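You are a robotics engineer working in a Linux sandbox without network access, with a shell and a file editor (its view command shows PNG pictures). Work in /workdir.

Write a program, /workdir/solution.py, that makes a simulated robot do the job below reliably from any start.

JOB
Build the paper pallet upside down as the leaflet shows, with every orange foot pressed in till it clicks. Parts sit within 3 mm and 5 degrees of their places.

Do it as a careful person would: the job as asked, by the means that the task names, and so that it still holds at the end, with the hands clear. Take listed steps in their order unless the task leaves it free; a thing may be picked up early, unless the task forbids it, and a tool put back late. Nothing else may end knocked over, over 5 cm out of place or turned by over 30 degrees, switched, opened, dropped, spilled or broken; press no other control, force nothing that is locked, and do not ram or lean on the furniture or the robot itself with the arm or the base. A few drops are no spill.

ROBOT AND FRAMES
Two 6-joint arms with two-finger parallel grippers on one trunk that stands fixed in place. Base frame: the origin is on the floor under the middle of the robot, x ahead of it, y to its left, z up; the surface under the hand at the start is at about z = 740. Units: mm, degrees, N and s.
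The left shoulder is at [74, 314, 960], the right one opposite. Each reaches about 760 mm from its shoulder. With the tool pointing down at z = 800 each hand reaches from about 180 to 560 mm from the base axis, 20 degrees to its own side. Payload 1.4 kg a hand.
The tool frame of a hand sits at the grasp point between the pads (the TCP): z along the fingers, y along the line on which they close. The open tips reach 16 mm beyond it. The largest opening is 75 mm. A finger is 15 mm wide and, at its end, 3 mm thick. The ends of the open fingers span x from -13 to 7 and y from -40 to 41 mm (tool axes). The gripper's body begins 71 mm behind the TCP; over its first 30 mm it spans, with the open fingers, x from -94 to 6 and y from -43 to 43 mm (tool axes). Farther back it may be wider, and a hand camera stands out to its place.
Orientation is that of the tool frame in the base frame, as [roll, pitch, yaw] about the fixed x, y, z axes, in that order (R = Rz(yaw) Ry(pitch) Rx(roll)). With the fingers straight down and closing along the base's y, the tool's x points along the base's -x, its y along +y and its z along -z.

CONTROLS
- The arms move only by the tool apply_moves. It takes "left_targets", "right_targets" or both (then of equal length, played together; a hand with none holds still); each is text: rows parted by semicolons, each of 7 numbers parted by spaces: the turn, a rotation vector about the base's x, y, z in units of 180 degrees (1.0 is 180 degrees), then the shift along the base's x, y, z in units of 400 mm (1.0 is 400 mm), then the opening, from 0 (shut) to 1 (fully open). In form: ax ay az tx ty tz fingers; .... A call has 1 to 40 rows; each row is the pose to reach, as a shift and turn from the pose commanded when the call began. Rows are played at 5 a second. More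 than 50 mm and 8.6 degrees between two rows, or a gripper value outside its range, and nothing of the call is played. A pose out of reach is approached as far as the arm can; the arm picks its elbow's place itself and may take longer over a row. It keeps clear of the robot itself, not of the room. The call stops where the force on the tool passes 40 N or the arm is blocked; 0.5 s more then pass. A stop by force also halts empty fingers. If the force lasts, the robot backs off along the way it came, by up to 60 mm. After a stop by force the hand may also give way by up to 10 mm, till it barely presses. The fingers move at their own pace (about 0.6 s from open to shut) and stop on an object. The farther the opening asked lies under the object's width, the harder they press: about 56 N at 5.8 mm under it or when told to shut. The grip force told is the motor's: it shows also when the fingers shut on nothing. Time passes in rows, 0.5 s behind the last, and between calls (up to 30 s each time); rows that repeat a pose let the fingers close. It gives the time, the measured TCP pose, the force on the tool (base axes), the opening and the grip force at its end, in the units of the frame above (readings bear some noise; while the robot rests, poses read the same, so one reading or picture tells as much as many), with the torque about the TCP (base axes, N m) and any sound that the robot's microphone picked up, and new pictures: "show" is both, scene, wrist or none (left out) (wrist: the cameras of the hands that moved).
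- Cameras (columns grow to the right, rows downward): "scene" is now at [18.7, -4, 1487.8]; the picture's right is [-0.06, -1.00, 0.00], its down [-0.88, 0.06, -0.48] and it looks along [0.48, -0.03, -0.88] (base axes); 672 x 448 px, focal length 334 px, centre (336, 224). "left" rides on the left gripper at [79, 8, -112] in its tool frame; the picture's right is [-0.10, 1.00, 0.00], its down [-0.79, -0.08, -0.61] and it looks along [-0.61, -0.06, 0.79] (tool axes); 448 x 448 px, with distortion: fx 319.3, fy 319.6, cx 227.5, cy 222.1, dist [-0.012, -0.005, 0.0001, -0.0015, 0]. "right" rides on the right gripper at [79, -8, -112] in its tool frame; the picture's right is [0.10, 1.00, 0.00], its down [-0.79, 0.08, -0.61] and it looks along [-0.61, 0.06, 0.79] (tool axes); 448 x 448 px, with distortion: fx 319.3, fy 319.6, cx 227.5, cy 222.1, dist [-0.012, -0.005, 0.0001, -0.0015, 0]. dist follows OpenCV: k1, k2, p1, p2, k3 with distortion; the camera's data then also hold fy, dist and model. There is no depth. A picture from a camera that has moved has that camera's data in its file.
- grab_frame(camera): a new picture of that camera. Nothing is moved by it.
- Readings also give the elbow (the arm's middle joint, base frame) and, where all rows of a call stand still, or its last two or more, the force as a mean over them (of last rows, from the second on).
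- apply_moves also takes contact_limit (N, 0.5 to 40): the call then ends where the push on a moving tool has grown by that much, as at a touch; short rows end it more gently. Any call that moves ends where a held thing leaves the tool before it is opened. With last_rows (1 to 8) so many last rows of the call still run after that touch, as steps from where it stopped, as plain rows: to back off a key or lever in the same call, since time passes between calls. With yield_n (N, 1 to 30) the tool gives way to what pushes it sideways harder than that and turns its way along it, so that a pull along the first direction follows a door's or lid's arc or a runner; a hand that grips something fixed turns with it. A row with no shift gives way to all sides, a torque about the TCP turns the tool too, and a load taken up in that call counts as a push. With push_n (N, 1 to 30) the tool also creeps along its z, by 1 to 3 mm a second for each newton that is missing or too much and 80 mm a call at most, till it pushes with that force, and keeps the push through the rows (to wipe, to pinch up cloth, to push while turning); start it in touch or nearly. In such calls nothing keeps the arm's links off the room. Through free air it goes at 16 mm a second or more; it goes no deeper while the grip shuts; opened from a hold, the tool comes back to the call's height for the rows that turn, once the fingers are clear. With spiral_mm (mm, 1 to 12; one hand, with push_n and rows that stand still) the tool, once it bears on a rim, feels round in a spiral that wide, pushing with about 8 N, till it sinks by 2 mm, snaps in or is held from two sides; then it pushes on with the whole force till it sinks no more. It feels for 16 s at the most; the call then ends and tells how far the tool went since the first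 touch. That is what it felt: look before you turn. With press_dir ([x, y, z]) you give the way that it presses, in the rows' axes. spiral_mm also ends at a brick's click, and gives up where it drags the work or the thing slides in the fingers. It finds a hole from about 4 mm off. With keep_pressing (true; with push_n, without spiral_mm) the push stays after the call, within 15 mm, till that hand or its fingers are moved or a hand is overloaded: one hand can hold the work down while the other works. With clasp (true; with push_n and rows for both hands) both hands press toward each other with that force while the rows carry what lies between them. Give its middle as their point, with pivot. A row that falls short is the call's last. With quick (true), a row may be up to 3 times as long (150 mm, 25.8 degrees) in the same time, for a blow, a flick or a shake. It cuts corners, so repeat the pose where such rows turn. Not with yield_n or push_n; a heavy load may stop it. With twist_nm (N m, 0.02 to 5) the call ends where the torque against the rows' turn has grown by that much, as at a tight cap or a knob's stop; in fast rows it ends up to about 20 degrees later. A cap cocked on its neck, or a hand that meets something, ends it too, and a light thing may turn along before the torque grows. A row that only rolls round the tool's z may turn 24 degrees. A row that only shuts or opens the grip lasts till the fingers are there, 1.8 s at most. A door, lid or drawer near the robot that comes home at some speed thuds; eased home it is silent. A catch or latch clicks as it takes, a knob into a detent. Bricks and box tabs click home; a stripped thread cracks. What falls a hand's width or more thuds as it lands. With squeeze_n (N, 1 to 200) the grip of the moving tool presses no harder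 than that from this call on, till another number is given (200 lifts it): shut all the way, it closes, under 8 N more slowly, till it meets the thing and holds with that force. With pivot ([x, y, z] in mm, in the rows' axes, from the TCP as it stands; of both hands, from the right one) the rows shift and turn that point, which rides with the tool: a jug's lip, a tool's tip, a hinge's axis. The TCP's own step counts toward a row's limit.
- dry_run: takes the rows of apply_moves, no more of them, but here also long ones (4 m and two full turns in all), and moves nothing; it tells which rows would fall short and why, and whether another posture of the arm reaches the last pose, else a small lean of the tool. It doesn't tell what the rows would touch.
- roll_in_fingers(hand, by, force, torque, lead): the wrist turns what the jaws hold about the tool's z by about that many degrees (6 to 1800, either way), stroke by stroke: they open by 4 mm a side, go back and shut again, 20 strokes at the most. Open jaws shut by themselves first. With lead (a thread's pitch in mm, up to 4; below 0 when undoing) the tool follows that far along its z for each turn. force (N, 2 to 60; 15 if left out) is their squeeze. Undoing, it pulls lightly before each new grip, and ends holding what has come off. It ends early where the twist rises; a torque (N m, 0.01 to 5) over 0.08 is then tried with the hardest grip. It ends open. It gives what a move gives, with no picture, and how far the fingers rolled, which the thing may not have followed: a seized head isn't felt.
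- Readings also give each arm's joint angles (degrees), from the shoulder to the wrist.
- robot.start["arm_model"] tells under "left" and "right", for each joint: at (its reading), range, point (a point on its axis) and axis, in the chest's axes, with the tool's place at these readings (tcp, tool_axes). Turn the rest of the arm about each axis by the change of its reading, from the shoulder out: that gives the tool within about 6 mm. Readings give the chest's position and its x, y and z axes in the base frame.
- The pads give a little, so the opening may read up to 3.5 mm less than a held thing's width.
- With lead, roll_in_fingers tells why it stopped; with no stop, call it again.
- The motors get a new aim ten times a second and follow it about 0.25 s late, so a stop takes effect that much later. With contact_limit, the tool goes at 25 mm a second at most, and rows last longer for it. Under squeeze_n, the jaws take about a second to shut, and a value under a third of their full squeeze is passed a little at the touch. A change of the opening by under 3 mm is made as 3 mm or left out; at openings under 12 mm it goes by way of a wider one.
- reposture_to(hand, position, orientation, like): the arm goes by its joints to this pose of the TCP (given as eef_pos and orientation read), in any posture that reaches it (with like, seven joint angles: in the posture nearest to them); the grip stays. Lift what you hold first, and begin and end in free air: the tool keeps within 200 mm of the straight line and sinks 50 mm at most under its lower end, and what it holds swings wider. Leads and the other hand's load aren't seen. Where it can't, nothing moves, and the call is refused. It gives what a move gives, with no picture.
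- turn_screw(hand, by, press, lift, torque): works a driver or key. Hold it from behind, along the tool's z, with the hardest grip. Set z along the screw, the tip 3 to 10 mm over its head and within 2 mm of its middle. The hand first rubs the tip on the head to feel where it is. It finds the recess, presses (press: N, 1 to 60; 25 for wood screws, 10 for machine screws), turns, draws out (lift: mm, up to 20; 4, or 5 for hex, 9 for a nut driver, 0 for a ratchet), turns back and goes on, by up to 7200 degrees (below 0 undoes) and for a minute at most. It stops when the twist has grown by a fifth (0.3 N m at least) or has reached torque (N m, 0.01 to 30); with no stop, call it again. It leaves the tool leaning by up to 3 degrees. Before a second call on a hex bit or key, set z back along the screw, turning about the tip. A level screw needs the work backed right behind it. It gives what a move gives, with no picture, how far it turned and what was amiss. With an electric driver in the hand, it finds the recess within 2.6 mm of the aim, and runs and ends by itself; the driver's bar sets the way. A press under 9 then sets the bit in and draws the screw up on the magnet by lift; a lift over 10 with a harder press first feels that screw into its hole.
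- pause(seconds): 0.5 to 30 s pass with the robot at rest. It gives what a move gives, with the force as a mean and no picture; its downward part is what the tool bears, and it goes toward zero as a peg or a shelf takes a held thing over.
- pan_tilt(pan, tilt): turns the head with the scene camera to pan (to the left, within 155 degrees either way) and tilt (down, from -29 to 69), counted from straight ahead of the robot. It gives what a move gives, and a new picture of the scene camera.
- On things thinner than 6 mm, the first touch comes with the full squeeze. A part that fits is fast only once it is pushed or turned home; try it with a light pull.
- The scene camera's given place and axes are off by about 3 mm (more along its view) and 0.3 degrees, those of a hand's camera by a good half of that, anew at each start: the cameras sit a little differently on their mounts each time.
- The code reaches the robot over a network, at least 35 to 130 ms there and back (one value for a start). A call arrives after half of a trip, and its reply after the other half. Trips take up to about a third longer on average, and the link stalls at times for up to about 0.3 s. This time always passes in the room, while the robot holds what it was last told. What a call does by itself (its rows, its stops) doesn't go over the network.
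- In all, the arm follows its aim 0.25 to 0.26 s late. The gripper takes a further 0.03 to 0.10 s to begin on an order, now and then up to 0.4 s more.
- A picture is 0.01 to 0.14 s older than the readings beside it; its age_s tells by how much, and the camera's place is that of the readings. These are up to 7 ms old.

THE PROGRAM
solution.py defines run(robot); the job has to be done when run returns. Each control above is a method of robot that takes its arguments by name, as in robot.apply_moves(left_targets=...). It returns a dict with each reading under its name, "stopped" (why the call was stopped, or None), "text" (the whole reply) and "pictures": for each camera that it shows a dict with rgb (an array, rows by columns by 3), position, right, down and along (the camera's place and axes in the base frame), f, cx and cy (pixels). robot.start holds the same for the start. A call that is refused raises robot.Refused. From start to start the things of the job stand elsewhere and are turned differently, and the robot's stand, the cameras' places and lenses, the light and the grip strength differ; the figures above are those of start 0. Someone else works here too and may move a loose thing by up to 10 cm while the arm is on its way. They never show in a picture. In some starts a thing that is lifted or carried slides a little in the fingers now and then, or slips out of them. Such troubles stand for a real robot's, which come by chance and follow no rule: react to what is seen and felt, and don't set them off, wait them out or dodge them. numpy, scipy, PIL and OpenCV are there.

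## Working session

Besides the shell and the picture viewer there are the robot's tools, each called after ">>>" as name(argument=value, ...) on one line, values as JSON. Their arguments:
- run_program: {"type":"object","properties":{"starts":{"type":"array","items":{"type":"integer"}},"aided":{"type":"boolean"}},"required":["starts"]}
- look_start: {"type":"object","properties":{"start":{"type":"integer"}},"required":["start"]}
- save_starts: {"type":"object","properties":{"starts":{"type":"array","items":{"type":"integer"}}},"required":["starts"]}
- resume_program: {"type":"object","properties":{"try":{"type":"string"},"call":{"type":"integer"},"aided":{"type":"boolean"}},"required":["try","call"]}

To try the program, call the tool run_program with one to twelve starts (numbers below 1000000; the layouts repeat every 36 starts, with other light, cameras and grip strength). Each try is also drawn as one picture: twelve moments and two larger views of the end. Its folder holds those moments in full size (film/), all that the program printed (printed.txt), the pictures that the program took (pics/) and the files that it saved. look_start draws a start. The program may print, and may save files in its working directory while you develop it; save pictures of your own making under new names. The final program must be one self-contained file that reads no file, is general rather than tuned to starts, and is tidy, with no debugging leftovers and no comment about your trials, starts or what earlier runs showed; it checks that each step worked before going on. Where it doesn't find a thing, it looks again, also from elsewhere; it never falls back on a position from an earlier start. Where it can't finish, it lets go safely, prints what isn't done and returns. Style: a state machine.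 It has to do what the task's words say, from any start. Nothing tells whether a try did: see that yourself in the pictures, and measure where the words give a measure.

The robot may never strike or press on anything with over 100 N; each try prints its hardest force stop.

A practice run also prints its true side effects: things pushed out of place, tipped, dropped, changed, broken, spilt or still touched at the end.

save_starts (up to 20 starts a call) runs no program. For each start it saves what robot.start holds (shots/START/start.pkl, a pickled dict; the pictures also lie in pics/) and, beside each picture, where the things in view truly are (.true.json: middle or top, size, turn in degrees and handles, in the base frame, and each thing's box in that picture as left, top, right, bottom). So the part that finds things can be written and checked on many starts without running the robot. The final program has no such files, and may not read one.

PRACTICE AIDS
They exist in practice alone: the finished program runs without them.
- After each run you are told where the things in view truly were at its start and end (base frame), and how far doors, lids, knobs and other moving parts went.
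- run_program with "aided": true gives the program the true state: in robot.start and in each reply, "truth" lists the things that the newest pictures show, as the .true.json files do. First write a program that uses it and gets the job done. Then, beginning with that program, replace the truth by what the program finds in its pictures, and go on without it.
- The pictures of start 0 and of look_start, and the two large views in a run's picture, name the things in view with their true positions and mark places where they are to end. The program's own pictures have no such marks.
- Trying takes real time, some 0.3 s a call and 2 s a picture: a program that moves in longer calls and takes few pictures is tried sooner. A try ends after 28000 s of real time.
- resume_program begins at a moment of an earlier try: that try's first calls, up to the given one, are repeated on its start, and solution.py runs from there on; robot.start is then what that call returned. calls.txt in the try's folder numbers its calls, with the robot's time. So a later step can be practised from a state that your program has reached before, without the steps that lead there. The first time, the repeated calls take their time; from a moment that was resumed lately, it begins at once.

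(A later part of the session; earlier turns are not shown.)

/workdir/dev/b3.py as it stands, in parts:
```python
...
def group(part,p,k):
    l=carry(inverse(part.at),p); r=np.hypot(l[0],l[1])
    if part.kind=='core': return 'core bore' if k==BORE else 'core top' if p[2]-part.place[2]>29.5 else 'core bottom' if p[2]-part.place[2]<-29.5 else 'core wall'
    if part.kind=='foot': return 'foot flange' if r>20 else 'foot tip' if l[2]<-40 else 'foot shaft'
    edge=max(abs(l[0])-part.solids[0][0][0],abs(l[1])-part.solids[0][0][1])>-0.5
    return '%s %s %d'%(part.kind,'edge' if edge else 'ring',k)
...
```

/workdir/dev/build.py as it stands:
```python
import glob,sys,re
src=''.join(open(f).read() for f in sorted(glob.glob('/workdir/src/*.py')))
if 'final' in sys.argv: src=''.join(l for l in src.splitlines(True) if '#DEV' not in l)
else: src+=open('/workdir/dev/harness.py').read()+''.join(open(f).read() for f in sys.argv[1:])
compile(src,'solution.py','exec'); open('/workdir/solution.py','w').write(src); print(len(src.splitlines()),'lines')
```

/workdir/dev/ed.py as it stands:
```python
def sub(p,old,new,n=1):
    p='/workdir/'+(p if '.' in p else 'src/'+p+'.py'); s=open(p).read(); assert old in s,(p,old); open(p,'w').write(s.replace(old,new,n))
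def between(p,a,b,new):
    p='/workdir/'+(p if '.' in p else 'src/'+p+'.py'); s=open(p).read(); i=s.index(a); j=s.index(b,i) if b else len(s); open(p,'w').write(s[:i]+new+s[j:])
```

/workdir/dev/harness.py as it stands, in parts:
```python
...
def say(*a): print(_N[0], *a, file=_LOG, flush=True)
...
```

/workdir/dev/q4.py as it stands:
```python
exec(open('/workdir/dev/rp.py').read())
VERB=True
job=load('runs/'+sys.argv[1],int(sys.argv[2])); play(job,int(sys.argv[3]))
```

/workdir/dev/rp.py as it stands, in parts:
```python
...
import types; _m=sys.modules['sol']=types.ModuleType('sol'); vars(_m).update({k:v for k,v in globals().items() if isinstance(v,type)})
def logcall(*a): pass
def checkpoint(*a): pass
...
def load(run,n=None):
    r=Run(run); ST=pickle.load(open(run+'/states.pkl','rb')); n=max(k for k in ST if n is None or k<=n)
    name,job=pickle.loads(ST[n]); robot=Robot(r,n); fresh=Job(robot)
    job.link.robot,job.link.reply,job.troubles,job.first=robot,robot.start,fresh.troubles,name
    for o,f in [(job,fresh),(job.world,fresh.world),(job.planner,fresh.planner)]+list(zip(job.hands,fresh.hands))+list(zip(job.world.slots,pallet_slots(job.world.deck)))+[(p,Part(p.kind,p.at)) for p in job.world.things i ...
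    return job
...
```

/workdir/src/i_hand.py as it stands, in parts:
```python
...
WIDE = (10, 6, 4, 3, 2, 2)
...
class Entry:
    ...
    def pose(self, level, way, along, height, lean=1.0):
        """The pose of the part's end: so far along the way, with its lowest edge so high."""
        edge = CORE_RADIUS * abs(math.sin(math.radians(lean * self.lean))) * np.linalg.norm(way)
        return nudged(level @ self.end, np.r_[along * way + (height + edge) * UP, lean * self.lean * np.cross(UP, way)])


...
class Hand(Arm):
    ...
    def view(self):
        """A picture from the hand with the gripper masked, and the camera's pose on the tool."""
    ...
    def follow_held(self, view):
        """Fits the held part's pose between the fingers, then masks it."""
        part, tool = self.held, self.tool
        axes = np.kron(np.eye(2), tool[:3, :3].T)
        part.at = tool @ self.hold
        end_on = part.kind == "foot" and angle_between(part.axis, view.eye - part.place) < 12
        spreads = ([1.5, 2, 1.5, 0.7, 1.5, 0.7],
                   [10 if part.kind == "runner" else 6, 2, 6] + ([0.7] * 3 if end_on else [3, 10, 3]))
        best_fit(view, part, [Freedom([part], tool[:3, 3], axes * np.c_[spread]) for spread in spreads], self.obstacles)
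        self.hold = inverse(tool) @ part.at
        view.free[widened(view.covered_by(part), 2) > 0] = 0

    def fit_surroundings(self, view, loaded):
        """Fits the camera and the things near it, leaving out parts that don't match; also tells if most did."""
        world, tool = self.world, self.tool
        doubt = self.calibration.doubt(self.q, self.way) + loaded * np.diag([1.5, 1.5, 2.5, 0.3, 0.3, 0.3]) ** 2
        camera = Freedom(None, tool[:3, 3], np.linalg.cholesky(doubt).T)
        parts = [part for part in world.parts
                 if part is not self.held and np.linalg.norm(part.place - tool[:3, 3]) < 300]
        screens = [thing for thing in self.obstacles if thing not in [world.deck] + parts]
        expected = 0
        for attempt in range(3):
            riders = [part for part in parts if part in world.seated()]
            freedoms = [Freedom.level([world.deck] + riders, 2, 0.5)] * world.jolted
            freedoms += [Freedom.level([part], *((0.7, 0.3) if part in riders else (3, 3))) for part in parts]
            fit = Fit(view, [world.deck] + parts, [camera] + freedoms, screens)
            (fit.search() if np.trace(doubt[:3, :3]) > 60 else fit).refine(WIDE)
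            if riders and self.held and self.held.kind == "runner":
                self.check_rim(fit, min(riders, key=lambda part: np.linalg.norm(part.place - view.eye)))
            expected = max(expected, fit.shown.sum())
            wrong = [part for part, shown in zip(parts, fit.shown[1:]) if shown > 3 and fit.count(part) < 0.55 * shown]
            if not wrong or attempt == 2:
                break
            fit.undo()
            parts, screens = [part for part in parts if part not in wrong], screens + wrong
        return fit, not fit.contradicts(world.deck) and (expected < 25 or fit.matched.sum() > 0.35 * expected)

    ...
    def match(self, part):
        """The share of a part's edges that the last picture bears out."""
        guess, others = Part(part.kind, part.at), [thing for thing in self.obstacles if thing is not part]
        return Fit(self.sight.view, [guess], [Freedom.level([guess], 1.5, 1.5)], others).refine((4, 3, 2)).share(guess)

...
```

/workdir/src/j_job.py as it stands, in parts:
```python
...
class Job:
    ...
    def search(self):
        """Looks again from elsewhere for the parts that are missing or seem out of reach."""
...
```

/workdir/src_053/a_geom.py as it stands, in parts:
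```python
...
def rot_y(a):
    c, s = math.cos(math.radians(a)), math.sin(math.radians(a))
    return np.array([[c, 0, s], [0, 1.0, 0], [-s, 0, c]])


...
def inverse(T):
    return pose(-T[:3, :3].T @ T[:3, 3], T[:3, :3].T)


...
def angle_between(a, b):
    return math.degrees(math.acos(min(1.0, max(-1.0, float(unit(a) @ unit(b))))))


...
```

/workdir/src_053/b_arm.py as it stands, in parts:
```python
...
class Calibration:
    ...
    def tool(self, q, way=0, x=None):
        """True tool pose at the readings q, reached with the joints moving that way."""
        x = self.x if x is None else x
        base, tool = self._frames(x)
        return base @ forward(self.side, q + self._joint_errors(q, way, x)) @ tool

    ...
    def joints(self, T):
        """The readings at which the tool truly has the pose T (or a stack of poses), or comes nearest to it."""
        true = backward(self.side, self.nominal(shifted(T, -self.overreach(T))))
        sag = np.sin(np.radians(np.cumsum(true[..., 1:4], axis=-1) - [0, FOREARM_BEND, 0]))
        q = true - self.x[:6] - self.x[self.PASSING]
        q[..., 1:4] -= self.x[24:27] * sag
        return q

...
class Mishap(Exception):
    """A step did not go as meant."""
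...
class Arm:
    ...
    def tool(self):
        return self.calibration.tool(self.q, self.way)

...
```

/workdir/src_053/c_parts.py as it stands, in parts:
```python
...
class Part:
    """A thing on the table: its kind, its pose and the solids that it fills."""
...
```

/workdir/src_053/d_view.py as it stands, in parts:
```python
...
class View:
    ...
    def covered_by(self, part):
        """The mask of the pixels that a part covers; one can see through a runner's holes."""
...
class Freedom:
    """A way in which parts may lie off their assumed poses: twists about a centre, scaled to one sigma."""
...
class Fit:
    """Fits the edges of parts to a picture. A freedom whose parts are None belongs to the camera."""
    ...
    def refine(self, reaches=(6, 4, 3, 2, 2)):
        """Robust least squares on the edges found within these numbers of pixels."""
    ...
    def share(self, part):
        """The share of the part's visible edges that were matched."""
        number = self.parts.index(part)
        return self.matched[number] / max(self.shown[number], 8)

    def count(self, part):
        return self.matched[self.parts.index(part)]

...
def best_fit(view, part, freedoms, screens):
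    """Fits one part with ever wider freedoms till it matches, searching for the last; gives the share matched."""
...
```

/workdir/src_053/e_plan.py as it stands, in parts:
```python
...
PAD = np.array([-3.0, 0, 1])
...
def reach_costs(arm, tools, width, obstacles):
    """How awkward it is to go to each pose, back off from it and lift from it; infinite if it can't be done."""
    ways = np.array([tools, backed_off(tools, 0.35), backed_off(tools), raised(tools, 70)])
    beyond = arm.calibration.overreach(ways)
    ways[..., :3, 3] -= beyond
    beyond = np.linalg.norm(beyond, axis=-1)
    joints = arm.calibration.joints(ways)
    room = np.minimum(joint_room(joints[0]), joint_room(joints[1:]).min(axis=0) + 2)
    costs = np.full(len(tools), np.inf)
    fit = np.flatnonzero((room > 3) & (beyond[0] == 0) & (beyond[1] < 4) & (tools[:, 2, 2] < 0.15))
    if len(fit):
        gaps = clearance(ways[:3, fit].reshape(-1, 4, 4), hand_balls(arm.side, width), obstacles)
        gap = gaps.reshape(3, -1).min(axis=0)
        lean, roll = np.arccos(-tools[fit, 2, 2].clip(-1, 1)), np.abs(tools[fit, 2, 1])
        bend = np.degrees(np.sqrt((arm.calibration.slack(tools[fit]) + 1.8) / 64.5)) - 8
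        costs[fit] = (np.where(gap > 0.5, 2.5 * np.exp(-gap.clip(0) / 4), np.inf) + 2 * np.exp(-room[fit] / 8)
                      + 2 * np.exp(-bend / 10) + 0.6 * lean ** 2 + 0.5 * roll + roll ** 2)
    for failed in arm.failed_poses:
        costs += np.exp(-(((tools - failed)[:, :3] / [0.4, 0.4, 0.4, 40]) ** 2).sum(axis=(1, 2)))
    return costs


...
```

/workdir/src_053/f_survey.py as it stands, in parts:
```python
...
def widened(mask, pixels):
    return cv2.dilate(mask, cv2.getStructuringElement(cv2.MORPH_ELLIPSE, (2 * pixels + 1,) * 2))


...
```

```bash
cd /workdir; awk '$1>=404 && $1<=432' runs/066_start241/log.txt | cut -c1-200; cat dev/ov.py | head -20
```

```text
405       fit 0.93 [46.] [-0.1 -0.3  0.1 -0.8 -0.4 -0. ]
405    look  [ 0.  0.  0. -0. -0.  0.]
405    down [-0.4  0.5 -2.2 -0.9 -0.2  0.2] -1.7
407 == survey
409 deck 0.34667830058793925 1.0
409    world [375.0, 20.0, 750.0] -90.0 [-1.6  1.2] missing [0, 0, 0] bad [('core', [483.0, 21.0, 780.0], ([485.0, -139.0, 780.0], 0)), ('core', [264.0, 181.0, 780.0], ([265.0, 20.0, 780.0], 0)), ('co
409 == plan
409 PLAN foot left [441.9 442.4 761.4] -> [ 263.7 -139.   829. ] slot a35 l-48 s0 k0 1.3
409 == sight
411    look f75/78 [-0.2  0.3 -0.4 -0.1 -0.   0.1]
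411 == take
411    found [-0.6 -2.3  0.  -0.   0.  -0.7] gap 8.0
413    look f73/76 [-0.2 -0.5 -0.1 -0.2  0.   0. ]
414    approach [ 2.  -0.2  0.8]
415    gripped 46.2
417       fit 0.07 [54.] [-0.8  2.2  0.1  0.6  0.3  0.2]
417       fit 0.09 [53.] [-3.7  8.  -8.6 14.4  7.8  1.1]
417    look  [ 0.  0. -0.  0.  0.  0.]
417 == seat
419       fit 0.09 [54.] [ 0.2 -0.7  1.2 -0.4 -0.3  0. ]
419       fit 0.2 [44.] [  0.  -16.8   8.4 -32.9   0.8  -0.4]
419    look r16/17 [ 0.8  0.3 -0.2  0.  -0.1  0.1]
419    way [0. 0. 0.] [0. 0. 0.]
419    room 24.4 0.0
421       fit 0.08 [53.] [-0.5 -0.2  1.6 -0.6  0.2  0. ]
421       fit 0.09 [46.] [ -1.3 -10.3   7.7 -27.5   1.1  -0.3]
421    look r41/41 [ 0.9  0.1 -0.1 -0.  -0.1  0.1]
421    hover 0 miss [ 2.4  1.9 -0.3  0.2  0.3  0. ] error [ 1.3  1.7 -0.3  0.2  0.4 -0.1] [0.9 0.1 1.7]
421       truth [270.0, -189.0, 898.0] tilt 95 mine-truth [ -2.4  50.3 -33.3] my tilt 0.3 deck [375.0, 20.0] -90.0
421    room 24.4 0.0
423       fit 0.06 [54.] [-0.4 -0.3  1.5 -0.7 -0.   0. ]
423       fit 0.16 [50.] [ -1.1  -3.9   1.9 -15.6   2.6  -0.6]
423    look r39/40 [ 0.   0.2  0.1  0.  -0.   0. ]
423    hover 1 miss [-0.2  0.2  0.4  0.1  0.3  0. ] error [ 1.2  1.2  0.1  0.1  0.3 -0.1] [0.2 0.8 1.8]
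423       truth [267.0, -192.0, 899.0] tilt 95 mine-truth [ -1.9  51.4 -33.6] my tilt 0.3 deck [375.0, 20.0] -90.0
425       fit 0.13 [39.] [-0.9  0.2  1.1 -0.2 -0.2 -0. ]
425       fit 0.21 [38.] [ -0.8  -6.2   8.3 -26.6   2.2  -0.9]
425    look r41/46 [-0.2 -0.4 -0.4 -0.  -0.  -0. ]
425    peck 1 [-0.7  0.2 19.3  0.3  0.3  0. ] [19.3] [ 0.9 -0.1  1.4]
425       truth [267.0, -191.0, 882.0] tilt 95 mine-truth [ -2.6  50.7 -33.7] my tilt 0.4 deck [375.0, 20.0] -90.0
426    sunk 10 9.1
427    sunk 20 -1.1
429 == check
430    look r28/28 [ 0.1  0.1 -0.2  0.   0.   0. ]
430       fit 0.0 [29.] [0. 0. 0. 0. 0. 0.]
430       fit 0.0 [29.] [0. 0. 0. 0. 0. 0.]
430       fit 0.0 [29.] [0. 0. 0. 0. 0. 0.]
430       fit 0.0 [29.] [0. 0. 0. 0. 0. 0.]
430       fit 0.0 [29.] [0. 0. 0. 0. 0. 0.]
430       fit 0.05 [22.] [ 1.3  4.3 -3.4 -2.5  0.7 -0. ]
430       fit 0.0 [46.] [0. 0. 0. 0. 0. 0.]
430       fit 0.0 [46.] [0. 0. 0. 0. 0. 0.]
430       fit 0.0 [46.] [0. 0. 0. 0. 0. 0.]
430       fit 0.0 [67.] [0. 0. 0. 0. 0. 0.]
430       fit 0.0 [67.] [0. 0. 0. 0. 0. 0.]
430       fit 0.36 [42.] [-6.2 10.3 -6.6 -4.5  8.2 -1.1]
430       fit 0.02 [51.] [-1.4 -0.1 -0.1 -0.   0.  -0.1]
430       fit 0.04 [46.] [-2.1 -0.4 -1.4 -0.  -2.   0.3]
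430       fit 0.27 [41.] [ -4.5   7.7  -6.7 -10.8 -12.4   4.1]
430       fit 0.08 [48.] [-1.2 -0.1 -0.   0.  -0.   0. ]
430       fit 0.11 [46.] [-1.3  0.3 -1.8  1.  -3.3  0.3]
430       fit 0.27 [45.] [-5.2  1.5 -2.8  0.4 -3.8  0.3]
430       fit 0.07 [45.] [ 0.6 -0.5  0.1 -0.  -0.  -0. ]
430       fit 0.09 [46.] [ 1.   0.3 -0.1 -1.   2.2 -0.4]
430       fit 0.17 [53.] [-4.1 -7.9  2.9 -2.6  4.  -1.3]
430       fit 0.02 [40.] [ 0.3 -0.8  0.1  0.   0.  -0. ]
430       fit 0.11 [44.] [ 3.6 -0.2  3.4 -0.3  1.8 -0.6]
430       fit 0.24 [37.] [ 1.3  2.2 -0.8 24.8 -2.  -3.8]
430       fit 0.0 [35.] [0. 0. 0. 0. 0. 0.]
430       fit 0.0 [35.] [0. 0. 0. 0. 0. 0.]
430       fit 0.12 [41.] [ 4.6 -8.6  7.4 11.4  3.  -3.9]
430       fit 0.0 [28.] [0. 0. 0. 0. 0. 0.]
430       fit 0.04 [24.] [-3.1  1.2 -1.9  1.6  0.5 -0.5]
430       fit 0.07 [27.] [-2.9  1.3 -0.6  4.5  0.8 -1.1]
430       fit 0.05 [22.] [ 0.5 -0.  -0.  -0.  -0.   0. ]
430       fit 0.05 [22.] [ 0.5 -0.1 -0.   0.  -0.   0. ]
430       fit 0.05 [22.] [ 0.5 -0.1 -0.   0.  -0.   0. ]
430       fit 0.0 [24.] [0. 0. 0. 0. 0. 0.]
430       fit 0.0 [24.] [0. 0. 0. 0. 0. 0.]
430       fit 0.0 [24.] [0. 0. 0. 0. 0. 0.]
430       fit 0.0 [34.] [0. 0. 0. 0. 0. 0.]
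430       fit 0.0 [34.] [0. 0. 0. 0. 0. 0.]
430       fit 0.0 [34.] [0. 0. 0. 0. 0. 0.]
430       fit 0.0 [39.] [0. 0. 0. 0. 0. 0.]
430       fit 0.0 [39.] [0. 0. 0. 0. 0. 0.]
430       fit 0.02 [41.] [-4.1  0.1  1.3  2.7  0.9  0.5]
430       fit 0.02 [44.] [-1.4  0.6  0.  -0.   0.  -0. ]
430       fit 0.02 [44.] [-1.3  0.6  0.3 -0.   0.1 -0.1]
430       fit 0.0 [44.] [0. 0. 0. 0. 0. 0.]
430       fit 0.02 [50.] [-1.3  0.6  0.  -0.   0.  -0.1]
430       fit 0.02 [50.] [-1.   0.5  0.2  0.2  0.5 -0.1]
430       fit 0.0 [50.] [0. 0. 0. 0. 0. 0.]
430       fit 0.02 [57.] [ 0.   0.1 -0.  -0.   0.   0. ]
430       fit 0.02 [57.] [ 0.  0. -0.  0.  0.  0.]
430       fit 0.02 [57.] [ 0.  0. -0.  0.  0.  0.]
430       fit 0.0 [75.] [0. 0. 0. 0. 0. 0.]
430       fit 0.0 [75.] [0. 0. 0. 0. 0. 0.]
430       fit 0.0 [75.] [0. 0. 0. 0. 0. 0.]
430       fit 0.0 [81.] [0. 0. 0. 0. 0. 0.]
430       fit 0.01 [75.] [-0.2  0.8 -1.8  0.3  1.6  0.1]
430       fit 0.01 [76.] [-0.3  1.4 -0.9  0.2  2.   0.2]
430       fit 0.0 [79.] [0. 0. 0. 0. 0. 0.]
430       fit 0.0 [79.] [0. 0. 0. 0. 0. 0.]
430       fit 0.0 [79.] [0. 0. 0. 0. 0. 0.]
430       fit 0.0 [71.] [0. 0. 0. 0. 0. 0.]
430       fit 0.0 [71.] [0. 0. 0. 0. 0. 0.]
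430       fit 0.0 [71.] [0. 0. 0. 0. 0. 0.]
430       fit 0.0 [71.] [0. 0. 0. 0. 0. 0.]
430       fit 0.0 [71.] [0. 0. 0. 0. 0. 0.]
430       fit 0.0 [71.] [0. 0. 0. 0. 0. 0.]
430       fit 0.0 [70.] [0. 0. 0. 0. 0. 0.]
430       fit 0.0 [70.] [0. 0. 0. 0. 0. 0.]
430       fit 0.0 [70.] [0. 0. 0. 0. 0. 0.]
430       fit 0.0 [66.] [0. 0. 0. 0. 0. 0.]
430       fit 0.0 [66.] [0. 0. 0. 0. 0. 0.]
430       fit 0.0 [66.] [0. 0. 0. 0. 0. 0.]
430       fit 0.0 [65.] [0. 0. 0. 0. 0. 0.]
430       fit 0.0 [65.] [0. 0. 0. 0. 0. 0.]
430       fit 0.0 [65.] [0. 0. 0. 0. 0. 0.]
430       fit 0.0 [65.] [0. 0. 0. 0. 0. 0.]
430       fit 0.0 [65.] [0. 0. 0. 0. 0. 0.]
430       fit 0.0 [65.] [0. 0. 0. 0. 0. 0.]
430       fit 0.0 [63.] [0. 0. 0. 0. 0. 0.]
430       fit 0.0 [63.] [0. 0. 0. 0. 0. 0.]
430       fit 0.0 [63.] [0. 0. 0. 0. 0. 0.]
430       fit 0.0 [62.] [0. 0. 0. 0. 0. 0.]
430       fit 0.0 [62.] [0. 0. 0. 0. 0. 0.]
430       fit 0.0 [62.] [0. 0. 0. 0. 0. 0.]
430       fit 0.0 [66.] [0. 0. 0. 0. 0. 0.]
430       fit 0.0 [66.] [0. 0. 0. 0. 0. 0.]
430       fit 0.0 [66.] [0. 0. 0. 0. 0. 0.]
430       fit 0.0 [69.] [0. 0. 0. 0. 0. 0.]
430       fit 0.03 [70.] [ 1.4  1.1 -2.2  3.7  4.4  0.9]
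430       fit 0.04 [67.] [ 8.7  1.8  0.7 -3.7 -0.6  1.3]
430       fit 0.04 [70.] [-0.7  1.6 -0.3  0.  -0.   0.1]
430       fit 0.07 [71.] [-0.4  0.2 -0.9  3.   4.3  0.7]
430       fit 0.08 [65.] [ 5.  -2.6  3.8 14.  14.   2.5]
430       fit 0.04 [70.] [ 0.4 -0.5  0.1 -0.   0.  -0. ]
430       fit 0.06 [78.] [ 0.2 -0.2  2.1  1.2  2.1 -0.2]
430       fit 0.09 [78.] [ 2.5 -6.1  5.8  3.4  9.9  1.6]
430       fit 0.0 [87.] [0. 0. 0. 0. 0. 0.]
430       fit 0.0 [87.] [0. 0. 0. 0. 0. 0.]
430       fit 0.08 [84.] [-2.1 -8.7  7.6 -1.5  4.1 -1. ]
430 TROUBLE a foot is not where it was let go
430 == recover
430 == survey
432 deck 0.4077177884853427 1.0
432 found foot [ 337.5 -243.9  761. ] [ 0.9 -0.4  0.1] 0.92
432    world [375.0, 20.0, 750.0] -90.0 [-1.5  1.6] missing [0, 0, 0] bad [('core', [483.0, 22.0, 780.0], ([485.0, -139.0, 780.0], 0)), ('core', [264.0, 181.0, 780.0], ([265.0, 20.0, 780.0], 0)), ('co
432 == plan
432 PLAN foot right [ 337.5 -243.9  761. ] -> [373.6 -58.4 801. ]  a35 l-66 s0 k0 3.2
432 == sight
# usage: ov.py RUNDIR calls [scale] [raw]  -> dev/a.png with fitted edges
import sys,pickle,cv2,numpy as np,glob
d=sys.argv[1]; N,C=pickle.load(open(d+'/notes.pkl','rb')); sc=float(sys.argv[3]) if len(sys.argv)>3 else .66; raw='raw' in sys.argv
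idx=[]
for t in sys.argv[2].split(','):
    a=t.split('-'); idx+=list(range(int(a[0]),int(a[-1])+1))
ims=[]
files=sorted([f for f in glob.glob(d+'/pics/*.png') if '/000_' not in f],key=lambda f:int(f.split('/')[-1].split('_')[0]))
FILES=dict(zip([k+1 for k,c in enumerate(C) if c[0] in('grab_frame','pan_tilt')],files))
for i in idx:
    for f in [FILES[i]] if i in FILES else []:
        im=cv2.imread(f)
        if 'scene' in f: im=cv2.resize(im[20:330,110:560],(448,448),interpolation=cv2.INTER_CUBIC)
        im=(255*(im/255)**.75).astype(np.uint8); im=cv2.resize(im,None,fx=sc,fy=sc,interpolation=cv2.INTER_AREA if sc<1 else cv2.INTER_CUBIC).copy()
        last={n['tag']:n for n in N if n['n']==i}
        for n in last.values():
            if n['px'] is None or raw or 'scene' in f: continue
            for p,fo,o in zip(n['px'],n['found'],n['off']):
                c=(0,0,255) if not fo else (0,255,255) if abs(o)>1 else (255,255,0) if n['tag']!='look' else (0,255,0)
                cv2.circle(im,tuple(np.round(((p+.5)*sc-.5)*8).astype(int).tolist()),8,c,-1,cv2.LINE_AA,3)
```

```bash
cd /workdir; python dev/ov.py runs/066_start241 411-425 0.7
```

```text
(no output)
```

View /workdir/dev/a.png

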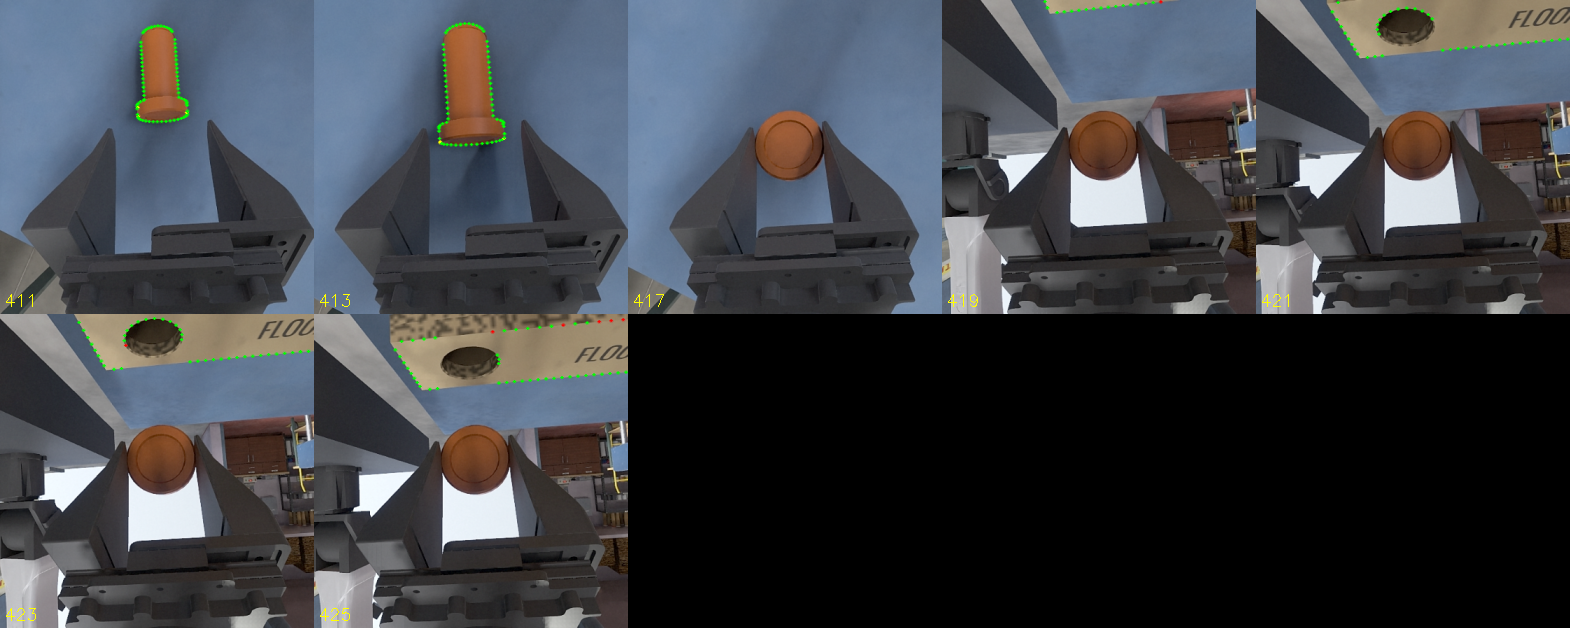

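```bash
cd /workdir; cat > dev/hf.py <<'E'
# looks at which the held part did not match
import sys,re,glob,collections
tot=collections.Counter()
for f in sorted(sum([glob.glob('runs/%s_*/log.txt'%b) for b in sys.argv[1:]],[])):
    L=open(f).read().splitlines(); fits=[]; bad=[]; kind=None
    for i,l in enumerate(L):
        m=re.match(r'(\d+) PLAN (\w+) .* l(-?\d+)',l)
        if m: kind,lean=m.group(2),m.group(3)
        m=re.match(r'(\d+)\s+fit ([\d.]+) \[\s*([\d.]+)',l)
        if m: fits.append((int(m.group(1)),float(m.group(2)),float(m.group(3)))); continue
        m=re.match(r'(\d+)\s+look',l)
        if m:
            F=[x for x in fits if x[0]==int(m.group(1))]
            if F:
                tot[kind]+=1; b=max(x[1] for x in F)
                t=re.search(r'tilt (\d+) mine-truth (\[.*?\]) my tilt ([\d.]+)',' '.join(L[i+1:i+3]))
                if b<0.45: bad.append('%d %s l%s %.2f/%d%s'%(F[0][0],kind,lean,b,F[0][2],' T%s/%s'%(t.group(1),t.group(3)) if t else ''))
        if 'rim' not in l: fits=[]
    if bad: print(f[5:-8],'; '.join(bad)[:330])
print(tot)
E
python dev/hf.py 041 042 049 052 054 066
```

```text
041_start116 776 foot l-6 0.36/36 T1/1.1; 778 foot l-6 0.32/37 T1/1.9
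041_start128 364 foot l-78 0.00/0; 366 foot l-78 0.00/0
041_start152 200 core l-48 0.36/4
042_start200 34 core l0 0.00/0 T0/0.3; 76 core l0 0.00/0 T1/0.4; 217 foot l-66 0.00/0; 474 foot l-108 0.36/48
042_start207 294 runner l-18 0.44/59 T8/7.8
042_start208 245 runner l-45 0.41/140
042_start210 301 foot l-66 0.00/0; 303 foot l-66 0.00/0
049_start116 179 core l-48 0.35/3; 661 foot l-72 0.00/0
049_start200 38 core l0 0.00/0 T0/0.3; 80 core l0 0.00/0 T1/0.3
049_start204 161 runner l-45 0.44/135
049_start211 347 foot l-72 0.00/0
049_start213 154 runner l-45 0.40/141; 156 runner l-45 0.35/141; 158 runner l-45 0.37/140 T8/8.1; 160 runner l-45 0.36/140 T8/8.3; 162 runner l-45 0.44/141 T1/0.8; 164 runner l-45 0.43/141 T8/8.0; 166 runner l-45 0.35/141 T8/8.2; 170 runner l-45 0.43/141 T8/8.3; 172 runner l-45 0.38/140 T9/8.4; 174 runner l-45 0.43/142 T1/0.6
049_start214 292 foot l-66 0.43/34
049_start217 239 runner l-45 0.39/140
049_start218 184 runner l-45 0.44/139; 389 foot l-54 0.18/50
052_start220 147 core l-48 0.40/4
052_start229 442 foot l-66 0.00/0
052_start230 206 runner l-45 0.38/139; 208 runner l-45 0.38/138
066_start233 184 runner l-45 0.41/114; 186 runner l-45 0.42/114 T8/7.8; 188 runner l-45 0.42/112 T8/8.0
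066_start234 322 foot l-72 0.00/0
066_start236 34 core l0 0.00/0 T1/0.2; 90 core l0 0.00/0 T0/0.5; 356 foot l-78 0.00/0; 358 foot l-78 0.00/0
066_start241 417 foot l-48 0.09/54; 419 foot l-48 0.20/54; 421 foot l-48 0.09/53 T95/0.3; 423 foot l-48 0.16/54 T95/0.3; 425 foot l-48 0.21/39 T95/0.4
Counter({'foot': 3018, 'core': 2036, 'runner': 1520, None: 21})
```

```bash
cd /workdir; cat > dev/e1.py <<'E'
from ed import *
sub('i_hand','''        best_fit(view, part, [Freedom([part], tool[:3, 3], axes * np.c_[spread]) for spread in spreads], self.obstacles)
        self.hold = inverse(tool) @ part.at
        view.free[widened(view.covered_by(part), 2) > 0] = 0
''','''        freedoms = [Freedom([part], tool[:3, 3], axes * np.c_[spread]) for spread in spreads]
        swung = not best_fit(view, part, freedoms, self.obstacles) and self.seek_swung(view, freedoms[1].twists.T)
        self.hold = inverse(tool) @ part.at
        if swung:
            raise Mishap("a %s has swung round between the fingers" % part.kind)
        view.free[widened(view.covered_by(part), 2) > 0] = 0

    def seek_swung(self, view, spreads):
        """Tries whether the held part has swung far round the line between the pads; tells whether it has."""
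        part, pads, best = self.held, self.tool @ pose(PAD), (0.7, None)
        for angle in [sense * angle for angle in range(24, 121, 8) for sense in (-1, 1)]:
            guess = Part(part.kind, pads @ pose(turn=rot_y(angle)) @ inverse(pads) @ part.at)
            fit = Fit(view, [guess], [Freedom([guess], pads[:3, 3], spreads / 2)], self.obstacles).refine(WIDE)
            if fit.count(guess) > 15:
                best = max(best, (fit.share(guess), guess.at), key=lambda match: match[0])
            say("      swing", angle, fit.count(guess), fit.share(guess))  #DEV
        if best[1] is not None:
            part.at = best[1]
        return best[1] is not None
''')
E
cd dev && python e1.py && cd .. && python dev/build.py; grep -n "class Freedom" -A26 src/d_view.py; python dev/q4.py 066_start241 409 418 | cut -c1-150 | tail -45
```

```text
2672 lines
154:class Freedom:
155-    """A way in which parts may lie off their assumed poses: twists about a centre, scaled to one sigma."""
156-
157-    def __init__(self, parts, centre, twists):
158-        self.parts, self.centre, self.twists = parts, np.array(centre, float), np.array(twists, float).reshape(-1, 6).T
159-
160-    @classmethod
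161-    def level(cls, parts, shift, turn, lift=0.0, tilt=0.0):
162-        spread = np.diag([shift, shift, lift, tilt, tilt, turn])
163-        return cls(parts, parts[0].place, spread[np.diag(spread) > 0])
164-
165-    def motion(self, amounts):
166-        return nudged(pose(self.centre), self.twists @ amounts) @ pose(-self.centre)
167-
168-    def velocities(self, points):
169-        turns = np.radians(self.twists[3:].T)
170-        return self.twists[:3].T + np.cross(turns, (points - self.centre)[:, None])
171-
172-
173-class Fit:
174-    """Fits the edges of parts to a picture. A freedom whose parts are None belongs to the camera."""
175-
176-    EDGE_NOISE = 0.8
177-
178-    def __init__(self, view, parts, freedoms, screens=()):
179-        self.view, self.parts, self.freedoms, self.screens = view, parts, freedoms, list(screens)
180-        self.first_camera = view.camera.copy()
== <lambda>
== plan
PLAN foot left [441.94 442.45 761.4 ] -> [ 263.72 -139.    829.  ] slot a35 l-48 s0 k0 1.3
== sight
   look f75/78 [-0.19  0.3  -0.38 -0.09 -0.01  0.07]
== take
   found [-0.55 -2.28  0.   -0.    0.   -0.71] gap 8.0
   look f73/76 [-0.16 -0.5  -0.14 -0.17  0.01  0.01]
   approach [ 2.04 -0.18  0.79]
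   gripped 46.2
      fit 0.07 [54.] [-0.78  2.24  0.06  0.65  0.34  0.15]
      fit 0.09 [53.] [-3.66  8.04 -8.58 14.4   7.75  1.08]
      swing -24 7.0 0.15555555555555556
      swing 24 3.0 0.06818181818181818
      swing -32 9.0 0.2
      swing 32 4.0 0.10810810810810811
      swing -40 10.0 0.25
      swing 40 4.0 0.08695652173913043
      swing -48 17.0 0.5862068965517241
      swing 48 7.0 0.175
      swing -56 34.0 0.918918918918919
      swing 56 8.0 0.19047619047619047
      swing -64 34.0 0.918918918918919
      swing 64 5.0 0.11904761904761904
      swing -72 29.0 0.90625
      swing 72 11.0 0.2558139534883721
      swing -80 29.0 0.90625
      swing 80 20.0 0.5405405405405406
      swing -88 29.0 0.90625
      swing 88 21.0 0.5675675675675675
      swing -96 31.0 0.8857142857142857
      swing 96 0.0 0.0
      swing -104 33.0 0.9428571428571428
      swing 104 20.0 0.8695652173913043
      swing -112 19.0 0.6129032258064516
      swing 112 18.0 0.8571428571428571
      swing -120 13.0 0.35135135135135137
      swing 120 16.0 0.8
Trouble: a foot has swung round between the fingersTraceback (most recent call last):
  File "/workdir/src/j_job.py", line 27, in run
    state = state()
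  File "/workdir/src/j_job.py", line 122, in take
    self.transfer.arm.take(self.transfer)
    ~~~~~~~~~~~~~~~~~~~~~~^^^^^^^^^^^^^^^
  File "/workdir/src/i_hand.py", line 298, in take
    self.look()
    ~~~~~~~~~^^
  File "/workdir/src/i_hand.py", line 134, in look
    self.follow_held(view)
    ~~~~~~~~~~~~~~~~^^^^^^
  File "/workdir/src/i_hand.py", line 75, in follow_held
    raise Mishap("a %s has swung round between the fingers" % part.kind)
Mishap: a foot has swung round between the fingers

During handling of the above exception, another exception occurred:

Traceback (most recent call last):
  File "/workdir/dev/q4.py", line 3, in <module>
    job=load('runs/'+sys.argv[1],int(sys.argv[2])); play(job,int(sys.argv[3]))
                                                    ~~~~^^^^^^^^^^^^^^^^^^^^^^
  File "<string>", line 33, in play
  File "/workdir/src/j_job.py", line 30, in run
    say("TROUBLE", trouble, *[_tb.format_exc()] * (not isinstance(trouble, Mishap)))  #DEV
                              ^^^
NameError: name '_tb' is not defined
```

```bash
cd /workdir; cat > dev/e1.py <<'E'
from ed import *
between('i_hand','''    def seek_swung(''','''    def fit_surroundings(''','''    def seek_swung(self, view, spreads):
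        """Tries whether the held part has swung far round the line between the pads; tells whether it has."""
        part, pads, best = self.held, self.tool @ pose(PAD), (12, None)
        for angle in [sense * angle for angle in range(24, 121, 8) for sense in (-1, 1)]:
            guess = Part(part.kind, pads @ pose(turn=rot_y(angle)) @ inverse(pads) @ part.at)
            fit = Fit(view, [guess], [Freedom([guess], pads[:3, 3], spreads / 2)], self.obstacles).refine(WIDE)
            if fit.share(guess) > 0.7:
                say("      swing", angle, fit.count(guess), fit.share(guess), angle_between(guess.axis, part.axis))  #DEV
                best = max(best, (fit.count(guess) * fit.share(guess), guess.at), key=lambda match: match[0])
        if best[1] is not None:
            part.at = best[1]
        return best[1] is not None

''')
sub('dev/rp.py','def logcall','import traceback as _tb\ndef logcall')
E
cd dev && python e1.py && cd .. && python dev/build.py; python dev/q4.py 066_start241 409 417 | cut -c1-150 | tail -15;  python dev/q4.py 049_start218 380 389 | cut -c1-150 | tail -12
```

```text
2672 lines
      fit 0.07 [54.] [-0.78  2.24  0.06  0.65  0.34  0.15]
      fit 0.09 [53.] [-3.66  8.04 -8.58 14.4   7.75  1.08]
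      swing -56 34.0 0.918918918918919 72.01263959747783
      swing -64 34.0 0.918918918918919 72.98103633344054
      swing -72 29.0 0.90625 74.44459012888898
      swing -80 29.0 0.90625 75.44784455103407
      swing -88 29.0 0.90625 91.46538417330785
      swing -96 31.0 0.8857142857142857 91.93494378514846
      swing -104 33.0 0.9428571428571428 93.2709749181004
      swing 104 20.0 0.8695652173913043 107.34791398743786
      swing 112 18.0 0.8571428571428571 108.49266362818055
      swing 120 16.0 0.8 111.01881146959917
Trouble: a foot has swung round between the fingers
TROUBLE a foot has swung round between the fingers
== recover
PLAN foot left [453.36 451.   761.4 ] -> [ 564.07 -101.23  829.  ] slot a35 l-54 s0 k0 2.5
== sight
   look f78/80 [-0.31 -0.11 -1.01 -0.15  0.09  0.04]
== take
   found [-1.64 -1.82  0.   -0.   -0.    0.36] gap 3.8
   look f71/76 [-0.25 -0.33 -0.09 -0.17  0.04  0.05]
   approach [-0.74 -1.66 -1.29]
   gripped 46.8
      fit 0.06 [50.] [ 0.8   0.06  0.4  -0.09 -0.04  0.22]
      fit 0.18 [38.] [-2.72 -8.08 13.56 -5.59 -1.    0.5 ]
   look  [ 0.  0.  0.  0. -0.  0.]
== seat
```

```bash
cd /workdir; cat > dev/cb.py <<'E'
# cross-body postures: how often, with what forces and stops
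import sys,glob,pickle,numpy as np,collections
H=collections.defaultdict(list)
for f in sorted(sum([glob.glob('runs/%s_*/notes.pkl'%b) for b in sys.argv[1:]],[])):
    N,C=pickle.load(open(f,'rb'))
    for n,(name,a,r) in enumerate(C,1):
        if name!='apply_moves': continue
        side='left' if 'left_targets' in a else 'right'; s=1 if side=='right' else -1
        q=r[side+'_joint angles']; why=[str(v)[:90] for k,v in r.items() if 'out of reach' in k]+([r['stopped'][:60]] if r['stopped'] and 'left the tool' not in r['stopped'] else [])
        H[int(s*q[0]//4*4)].append(abs(r[side+'_force'][1]))
        if why: print(f[5:-10],n,side,q,np.round(r[side+'_eef_pos']),np.round(r[side+'_force']),why)
for k in sorted(H):
    if k>=48: print(k,len(H[k]),np.percentile(H[k],[50,90,100]).round(1))
E
python dev/cb.py 041 042 049 052 054 066 | cut -c1-260; grep -n "JOINT_LOW\b.*=\|JOINT_HIGH.*=\|def joint_room" -A3 src/a_geom.py | head -20
```

```text
041_start116 830 left [-7.0, 75.1, 0.0, 17.5, 75.0, 67.6, -83.1] [628. 347. 836.] [ 1. -0.  0.] ["row 1 (row 1: the arm can't take that pose from this posture; short by 28.0 mm and 4.0 deg"]
042_start207 19 left [57.3, 16.9, 0.0, 119.6, 33.5, 83.5, -10.3] [217.  35. 832.] [-0.  0.  2.] ["row 19 (row 19: the arm would meet the robot's body; short by 7.0 mm and 1.0 degrees)"]
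042_start210 264 left [15.5, 35.8, 0.0, 131.1, -50.8, 25.4, -27.5] [425.  52. 842.] [-0. -0. -0.] ["row 1 (row 1: the arm can't take that pose from this posture; short by 0.0 mm and 4.0 degr"]
049_start206 44 right [63.3, 32.9, 0.0, 100.9, 42.2, 89.6, -6.1] [223.  16. 813.] [1. 0. 2.] ["row 3 (row 3: the arm would meet the robot's body; short by 5.0 mm and 0.0 degrees)"]
066_start232 131 right [73.4, 71.4, 0.0, 33.4, 12.9, 89.4, 4.8] [259. 387. 890.] [ 1.  2. -2.] ['stopped in row 8 (right hand): the arm was blocked; the comm']
066_start242 114 right [72.4, 57.3, 0.0, 63.1, 23.1, 83.5, -6.1] [226. 268. 812.] [-2. -6.  2.] ["row 5 (row 5: the arm would meet the robot's body; short by 4.0 mm and 0.0 degrees)"]
48 452 [0.7 5.1 8.9]
52 274 [0.7 7.4 8.8]
56 161 [1.1 6.1 8.3]
60 187 [1.  7.5 9.4]
64 142 [1.5 7.8 9.7]
68 73 [ 5.9  8.5 10.2]
72 1246 [ 2.3  3.4 11.4]
76 31 [0.9 3.  3.5]
80 1 [0.3 0.3 0.3]
108:JOINT_LOW = np.array([-148.0, -88, 2, -88, 2, -118])
109:JOINT_HIGH = np.array([173.0, 118, 175, 88, 178, 118])
110-SHOULDER_OUT, UPPER_ARM, FOREARM, WRIST = 20.0, 264.0, np.array([-60.0, 0, 245]), 73.75
111-TCP_FROM_WRIST = np.array([44.0, 0, 166.57])
112-FOREARM_LENGTH = float(np.linalg.norm(FOREARM))
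--
163:def joint_room(q):
164-    """Degrees left to the nearest joint stop."""
165:    return np.minimum(q - JOINT_LOW, JOINT_HIGH - q).min(axis=-1)
```

```bash
cd /workdir; cat > dev/e1.py <<'E'
from ed import *
sub('e_plan','''        costs[fit] = (np.where(gap > 0.5, 2.5 * np.exp(-gap.clip(0) / 4), np.inf) + 2 * np.exp(-room[fit] / 8)
                      + 2 * np.exp(-bend / 10) + 0.6 * lean ** 2 + 0.5 * roll + roll ** 2)
''','''        across_trunk = np.exp((joints[0, fit, 0] - 68) / 3)
        costs[fit] = (np.where(gap > 0.5, 2.5 * np.exp(-gap.clip(0) / 4), np.inf) + 2 * np.exp(-room[fit] / 8)
                      + 2 * np.exp(-bend / 10) + across_trunk + 0.6 * lean ** 2 + 0.5 * roll + roll ** 2)
''')
E
cd dev && python e1.py && cd .. && python dev/build.py; sed -n 100,165p src/a_geom.py; python dev/lg.py runs/066_start237 140 200 | cut -c1-190
```

```text
2673 lines
def swing(a, b):
    """The least turn that takes direction a to direction b."""
    return rot(unit(np.cross(a, b)) * angle_between(a, b))


# -------------------------------------------------------------- kinematics

SIDES = {"left": 1, "right": -1}
JOINT_LOW = np.array([-148.0, -88, 2, -88, 2, -118])
JOINT_HIGH = np.array([173.0, 118, 175, 88, 178, 118])
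SHOULDER_OUT, UPPER_ARM, FOREARM, WRIST = 20.0, 264.0, np.array([-60.0, 0, 245]), 73.75
TCP_FROM_WRIST = np.array([44.0, 0, 166.57])
FOREARM_LENGTH = float(np.linalg.norm(FOREARM))
FOREARM_BEND = math.degrees(math.atan2(-FOREARM[0], FOREARM[2]))
LONGEST_REACH = UPPER_ARM + FOREARM_LENGTH - 1.8


def arm_base(side):
    return np.array([60.0, 300.0 * SIDES[side], 960.0])


def arm_chain(side, q):
    """The tool's pose and the places of shoulder, elbow and both wrist joints."""
    sign = SIDES[side]
    plane = rot_z(-sign * q[0])
    shoulder = arm_base(side) + plane[:, 0] * SHOULDER_OUT
    elbow = shoulder + plane @ rot_y(q[1])[:, 2] * UPPER_ARM
    pitch = elbow + plane @ rot_y(q[1] + q[2]) @ FOREARM
    turn = plane @ rot_y(q[1] + q[2] + q[3])
    wrist = pitch + turn[:, 2] * WRIST
    turn = turn @ rot_x(-sign * (q[4] - 90)) @ rot_z(-sign * q[5])
    return pose(wrist + turn @ TCP_FROM_WRIST, turn), np.array([shoulder, elbow, pitch, wrist])


def forward(side, q):
    return arm_chain(side, q)[0]


def arm_plane(side, T):
    """For tool poses: the arm's azimuth, the wrist's pitch, and how far out and up the forearm's end lies."""
    R = T[..., :3, :3]
    wrist = T[..., :3, 3] - R @ TCP_FROM_WRIST - arm_base(side)
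    azimuth = np.arctan2(wrist[..., 1], wrist[..., 0])
    pitch = np.arctan2(R[..., 0, 2] * np.cos(azimuth) + R[..., 1, 2] * np.sin(azimuth), R[..., 2, 2]) % (2 * np.pi)
    out = np.hypot(wrist[..., 0], wrist[..., 1]) - SHOULDER_OUT - WRIST * np.sin(pitch)
    return azimuth, pitch, out, wrist[..., 2] - WRIST * np.cos(pitch)


def backward(side, T):
    """Joint angles, elbow up, for a tool pose or a stack of them; beyond reach the arm falls short."""
    sign = SIDES[side]
    azimuth, pitch, out, up = arm_plane(side, T)
    across = T[..., 1, :3] * np.cos(azimuth)[..., None] - T[..., 0, :3] * np.sin(azimuth)[..., None]
    span = np.clip(np.hypot(out, up), 50, LONGEST_REACH)
    elbow = np.arccos((span ** 2 - UPPER_ARM ** 2 - FOREARM_LENGTH ** 2) / (2 * UPPER_ARM * FOREARM_LENGTH))
    corner = np.arctan2(FOREARM_LENGTH * np.sin(elbow), UPPER_ARM + FOREARM_LENGTH * np.cos(elbow))
    shoulder = np.arctan2(out, up) - corner
    elbow = elbow + math.radians(FOREARM_BEND)
    return np.degrees(np.stack([-sign * azimuth, shoulder, elbow, pitch - shoulder - elbow,
                                np.pi / 2 + sign * np.arcsin(np.clip(across[..., 2], -1, 1)),
                                -sign * np.arctan2(across[..., 0], across[..., 1])], axis=-1))


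def joint_room(q):
    """Degrees left to the nearest joint stop."""
    return np.minimum(q - JOINT_LOW, JOINT_HIGH - q).min(axis=-1)
142 way [0.7 0.7 0] [0.1 1 -0.2]
144 hover 0 miss [9.5 5.4 6.2 -0.3 -1 0.1] | T[492, -239, 803] t11 e[-0.4 -1.8 1.2]
146 hover 1 miss [-1.6 0.1 -1.8 -0.2 -0 0] | T[481, -245, 796] t12 e[-0 -1.2 0.1]
148 peck 1 [3.4 -1.8 4.7 -1.8 -0.2 0] [4.7 4.6] [-4.7 5 0.5] | T[482, -248, 784] t1 e[1.3 -3 0.7]
150 hover 2 miss [-1.4 0.5 -3.5 0.6 0.1 -0] | T[480, -244, 795] t11 e[0.4 -2.2 -0.5]
152 peck 2 [3.2 -1.9 5 -1.7 -0.3 0] [5 5.] [-6 7.9 1.3] | T[482, -247, 784] t1 e[1.5 -2.9 1]
154 hover 3 miss [0.1 -2.4 3.6 -0.1 -0.7 0.1] | T[485, -245, 802] t11 e[0.3 -1.9 -0.5]
156 hover 4 miss [0 1.5 -0.4 -0 -0 0] | T[485, -241, 797] t12 e[0.6 -2 0.5]
158 peck 4 [3.5 -1.7 4.2 -1.6 -0.1 -0] [4.2 4.2] [-6.2 7.7 1.7] | T[482, -246, 784] t1 e[2.3 -3.3 0.2]
160 hover 5 miss [-2.3 3 -5 1.1 0.4 -0.1] | T[478, -238, 793] t11 e[1.4 -1.4 -0]
162 hover 6 miss [0.9 -1.1 1.3 0.4 -0 -0] | T[482, -242, 799] t12 e[0.6 -1.1 0.3]
164 peck 6 [1.9 -0.8 4.6 -1.7 -0.6 0] [4.7 4.6] [-5 6.3 0.9] | T[482, -244, 784] t1 e[1.2 -2.1 0.6]
166 hover 7 miss [0.9 -3.2 5.3 -0 -0.4 0] | T[484, -246, 803] t12 e[1.5 -2.5 0.2]
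168 hover 8 miss [0.2 0.8 0.4 0.2 -0.1 -0] | T[484, -242, 798] t12 e[1 -2.5 0.3]
170 peck 8 [3.7 -5.4 8.9 -1.5 -0.2 0] [8.9 8.9] [-7.1 8.7 2.9] | T[484, -247, 789] t1 e[2.7 -4 -0.1]
172 hover 9 miss [0.7 0.5 0.2 -0.7 -0.7 0.1] | T[486, -237, 798] t12 e[2 -1.9 0.1]
174 peck 9 [3.5 -1.4 8.6 -2 -0.5 -0] [8.6 8.6] [-6.4 8.5 1.6] | T[484, -244, 788] t1 e[2.7 -3 0.6]
176 hover 10 miss [-0.3 -1 1.7 -0.2 -0.6 0.1] | T[479, -242, 800] t12 e[2.2 -1.6 -0.4]
178 peck 10 [2.1 -2.6 5.7 -1.6 -0.5 -0] [5.7 5.7] [-5.7 8 0.7] | T[482, -244, 785] t1 e[3.4 -3 0.7]
178 TROUBLE a core does not go in
183 down [4.4 1.9 2.3 -0.1 -1.1 0.4] 1.9
187 PLAN core right [444.4 207.9 770] -> [481.7 -247.7 780] slot a16 l-40 s0 k0 2.0
197 way [0.9 -0.4 0] [-0.8 0.1 0.6]
199 hover 0 miss [-0 -1.9 1.2 0.1 0.2 -0] | T[484, -247, 801] t14 e[1.4 -0.2 -1.9]
```

```bash
cd /workdir; python dev/build.py && python dev/smoke.py runs/021_start9 140 | tail -2
```

```text
2673 lines
Not done: 5 of the core parts not in place, 3 of the runner parts not in place, 6 of the foot parts not in place
calls 108 robot s 272.1 real s 30 cpu 34
```

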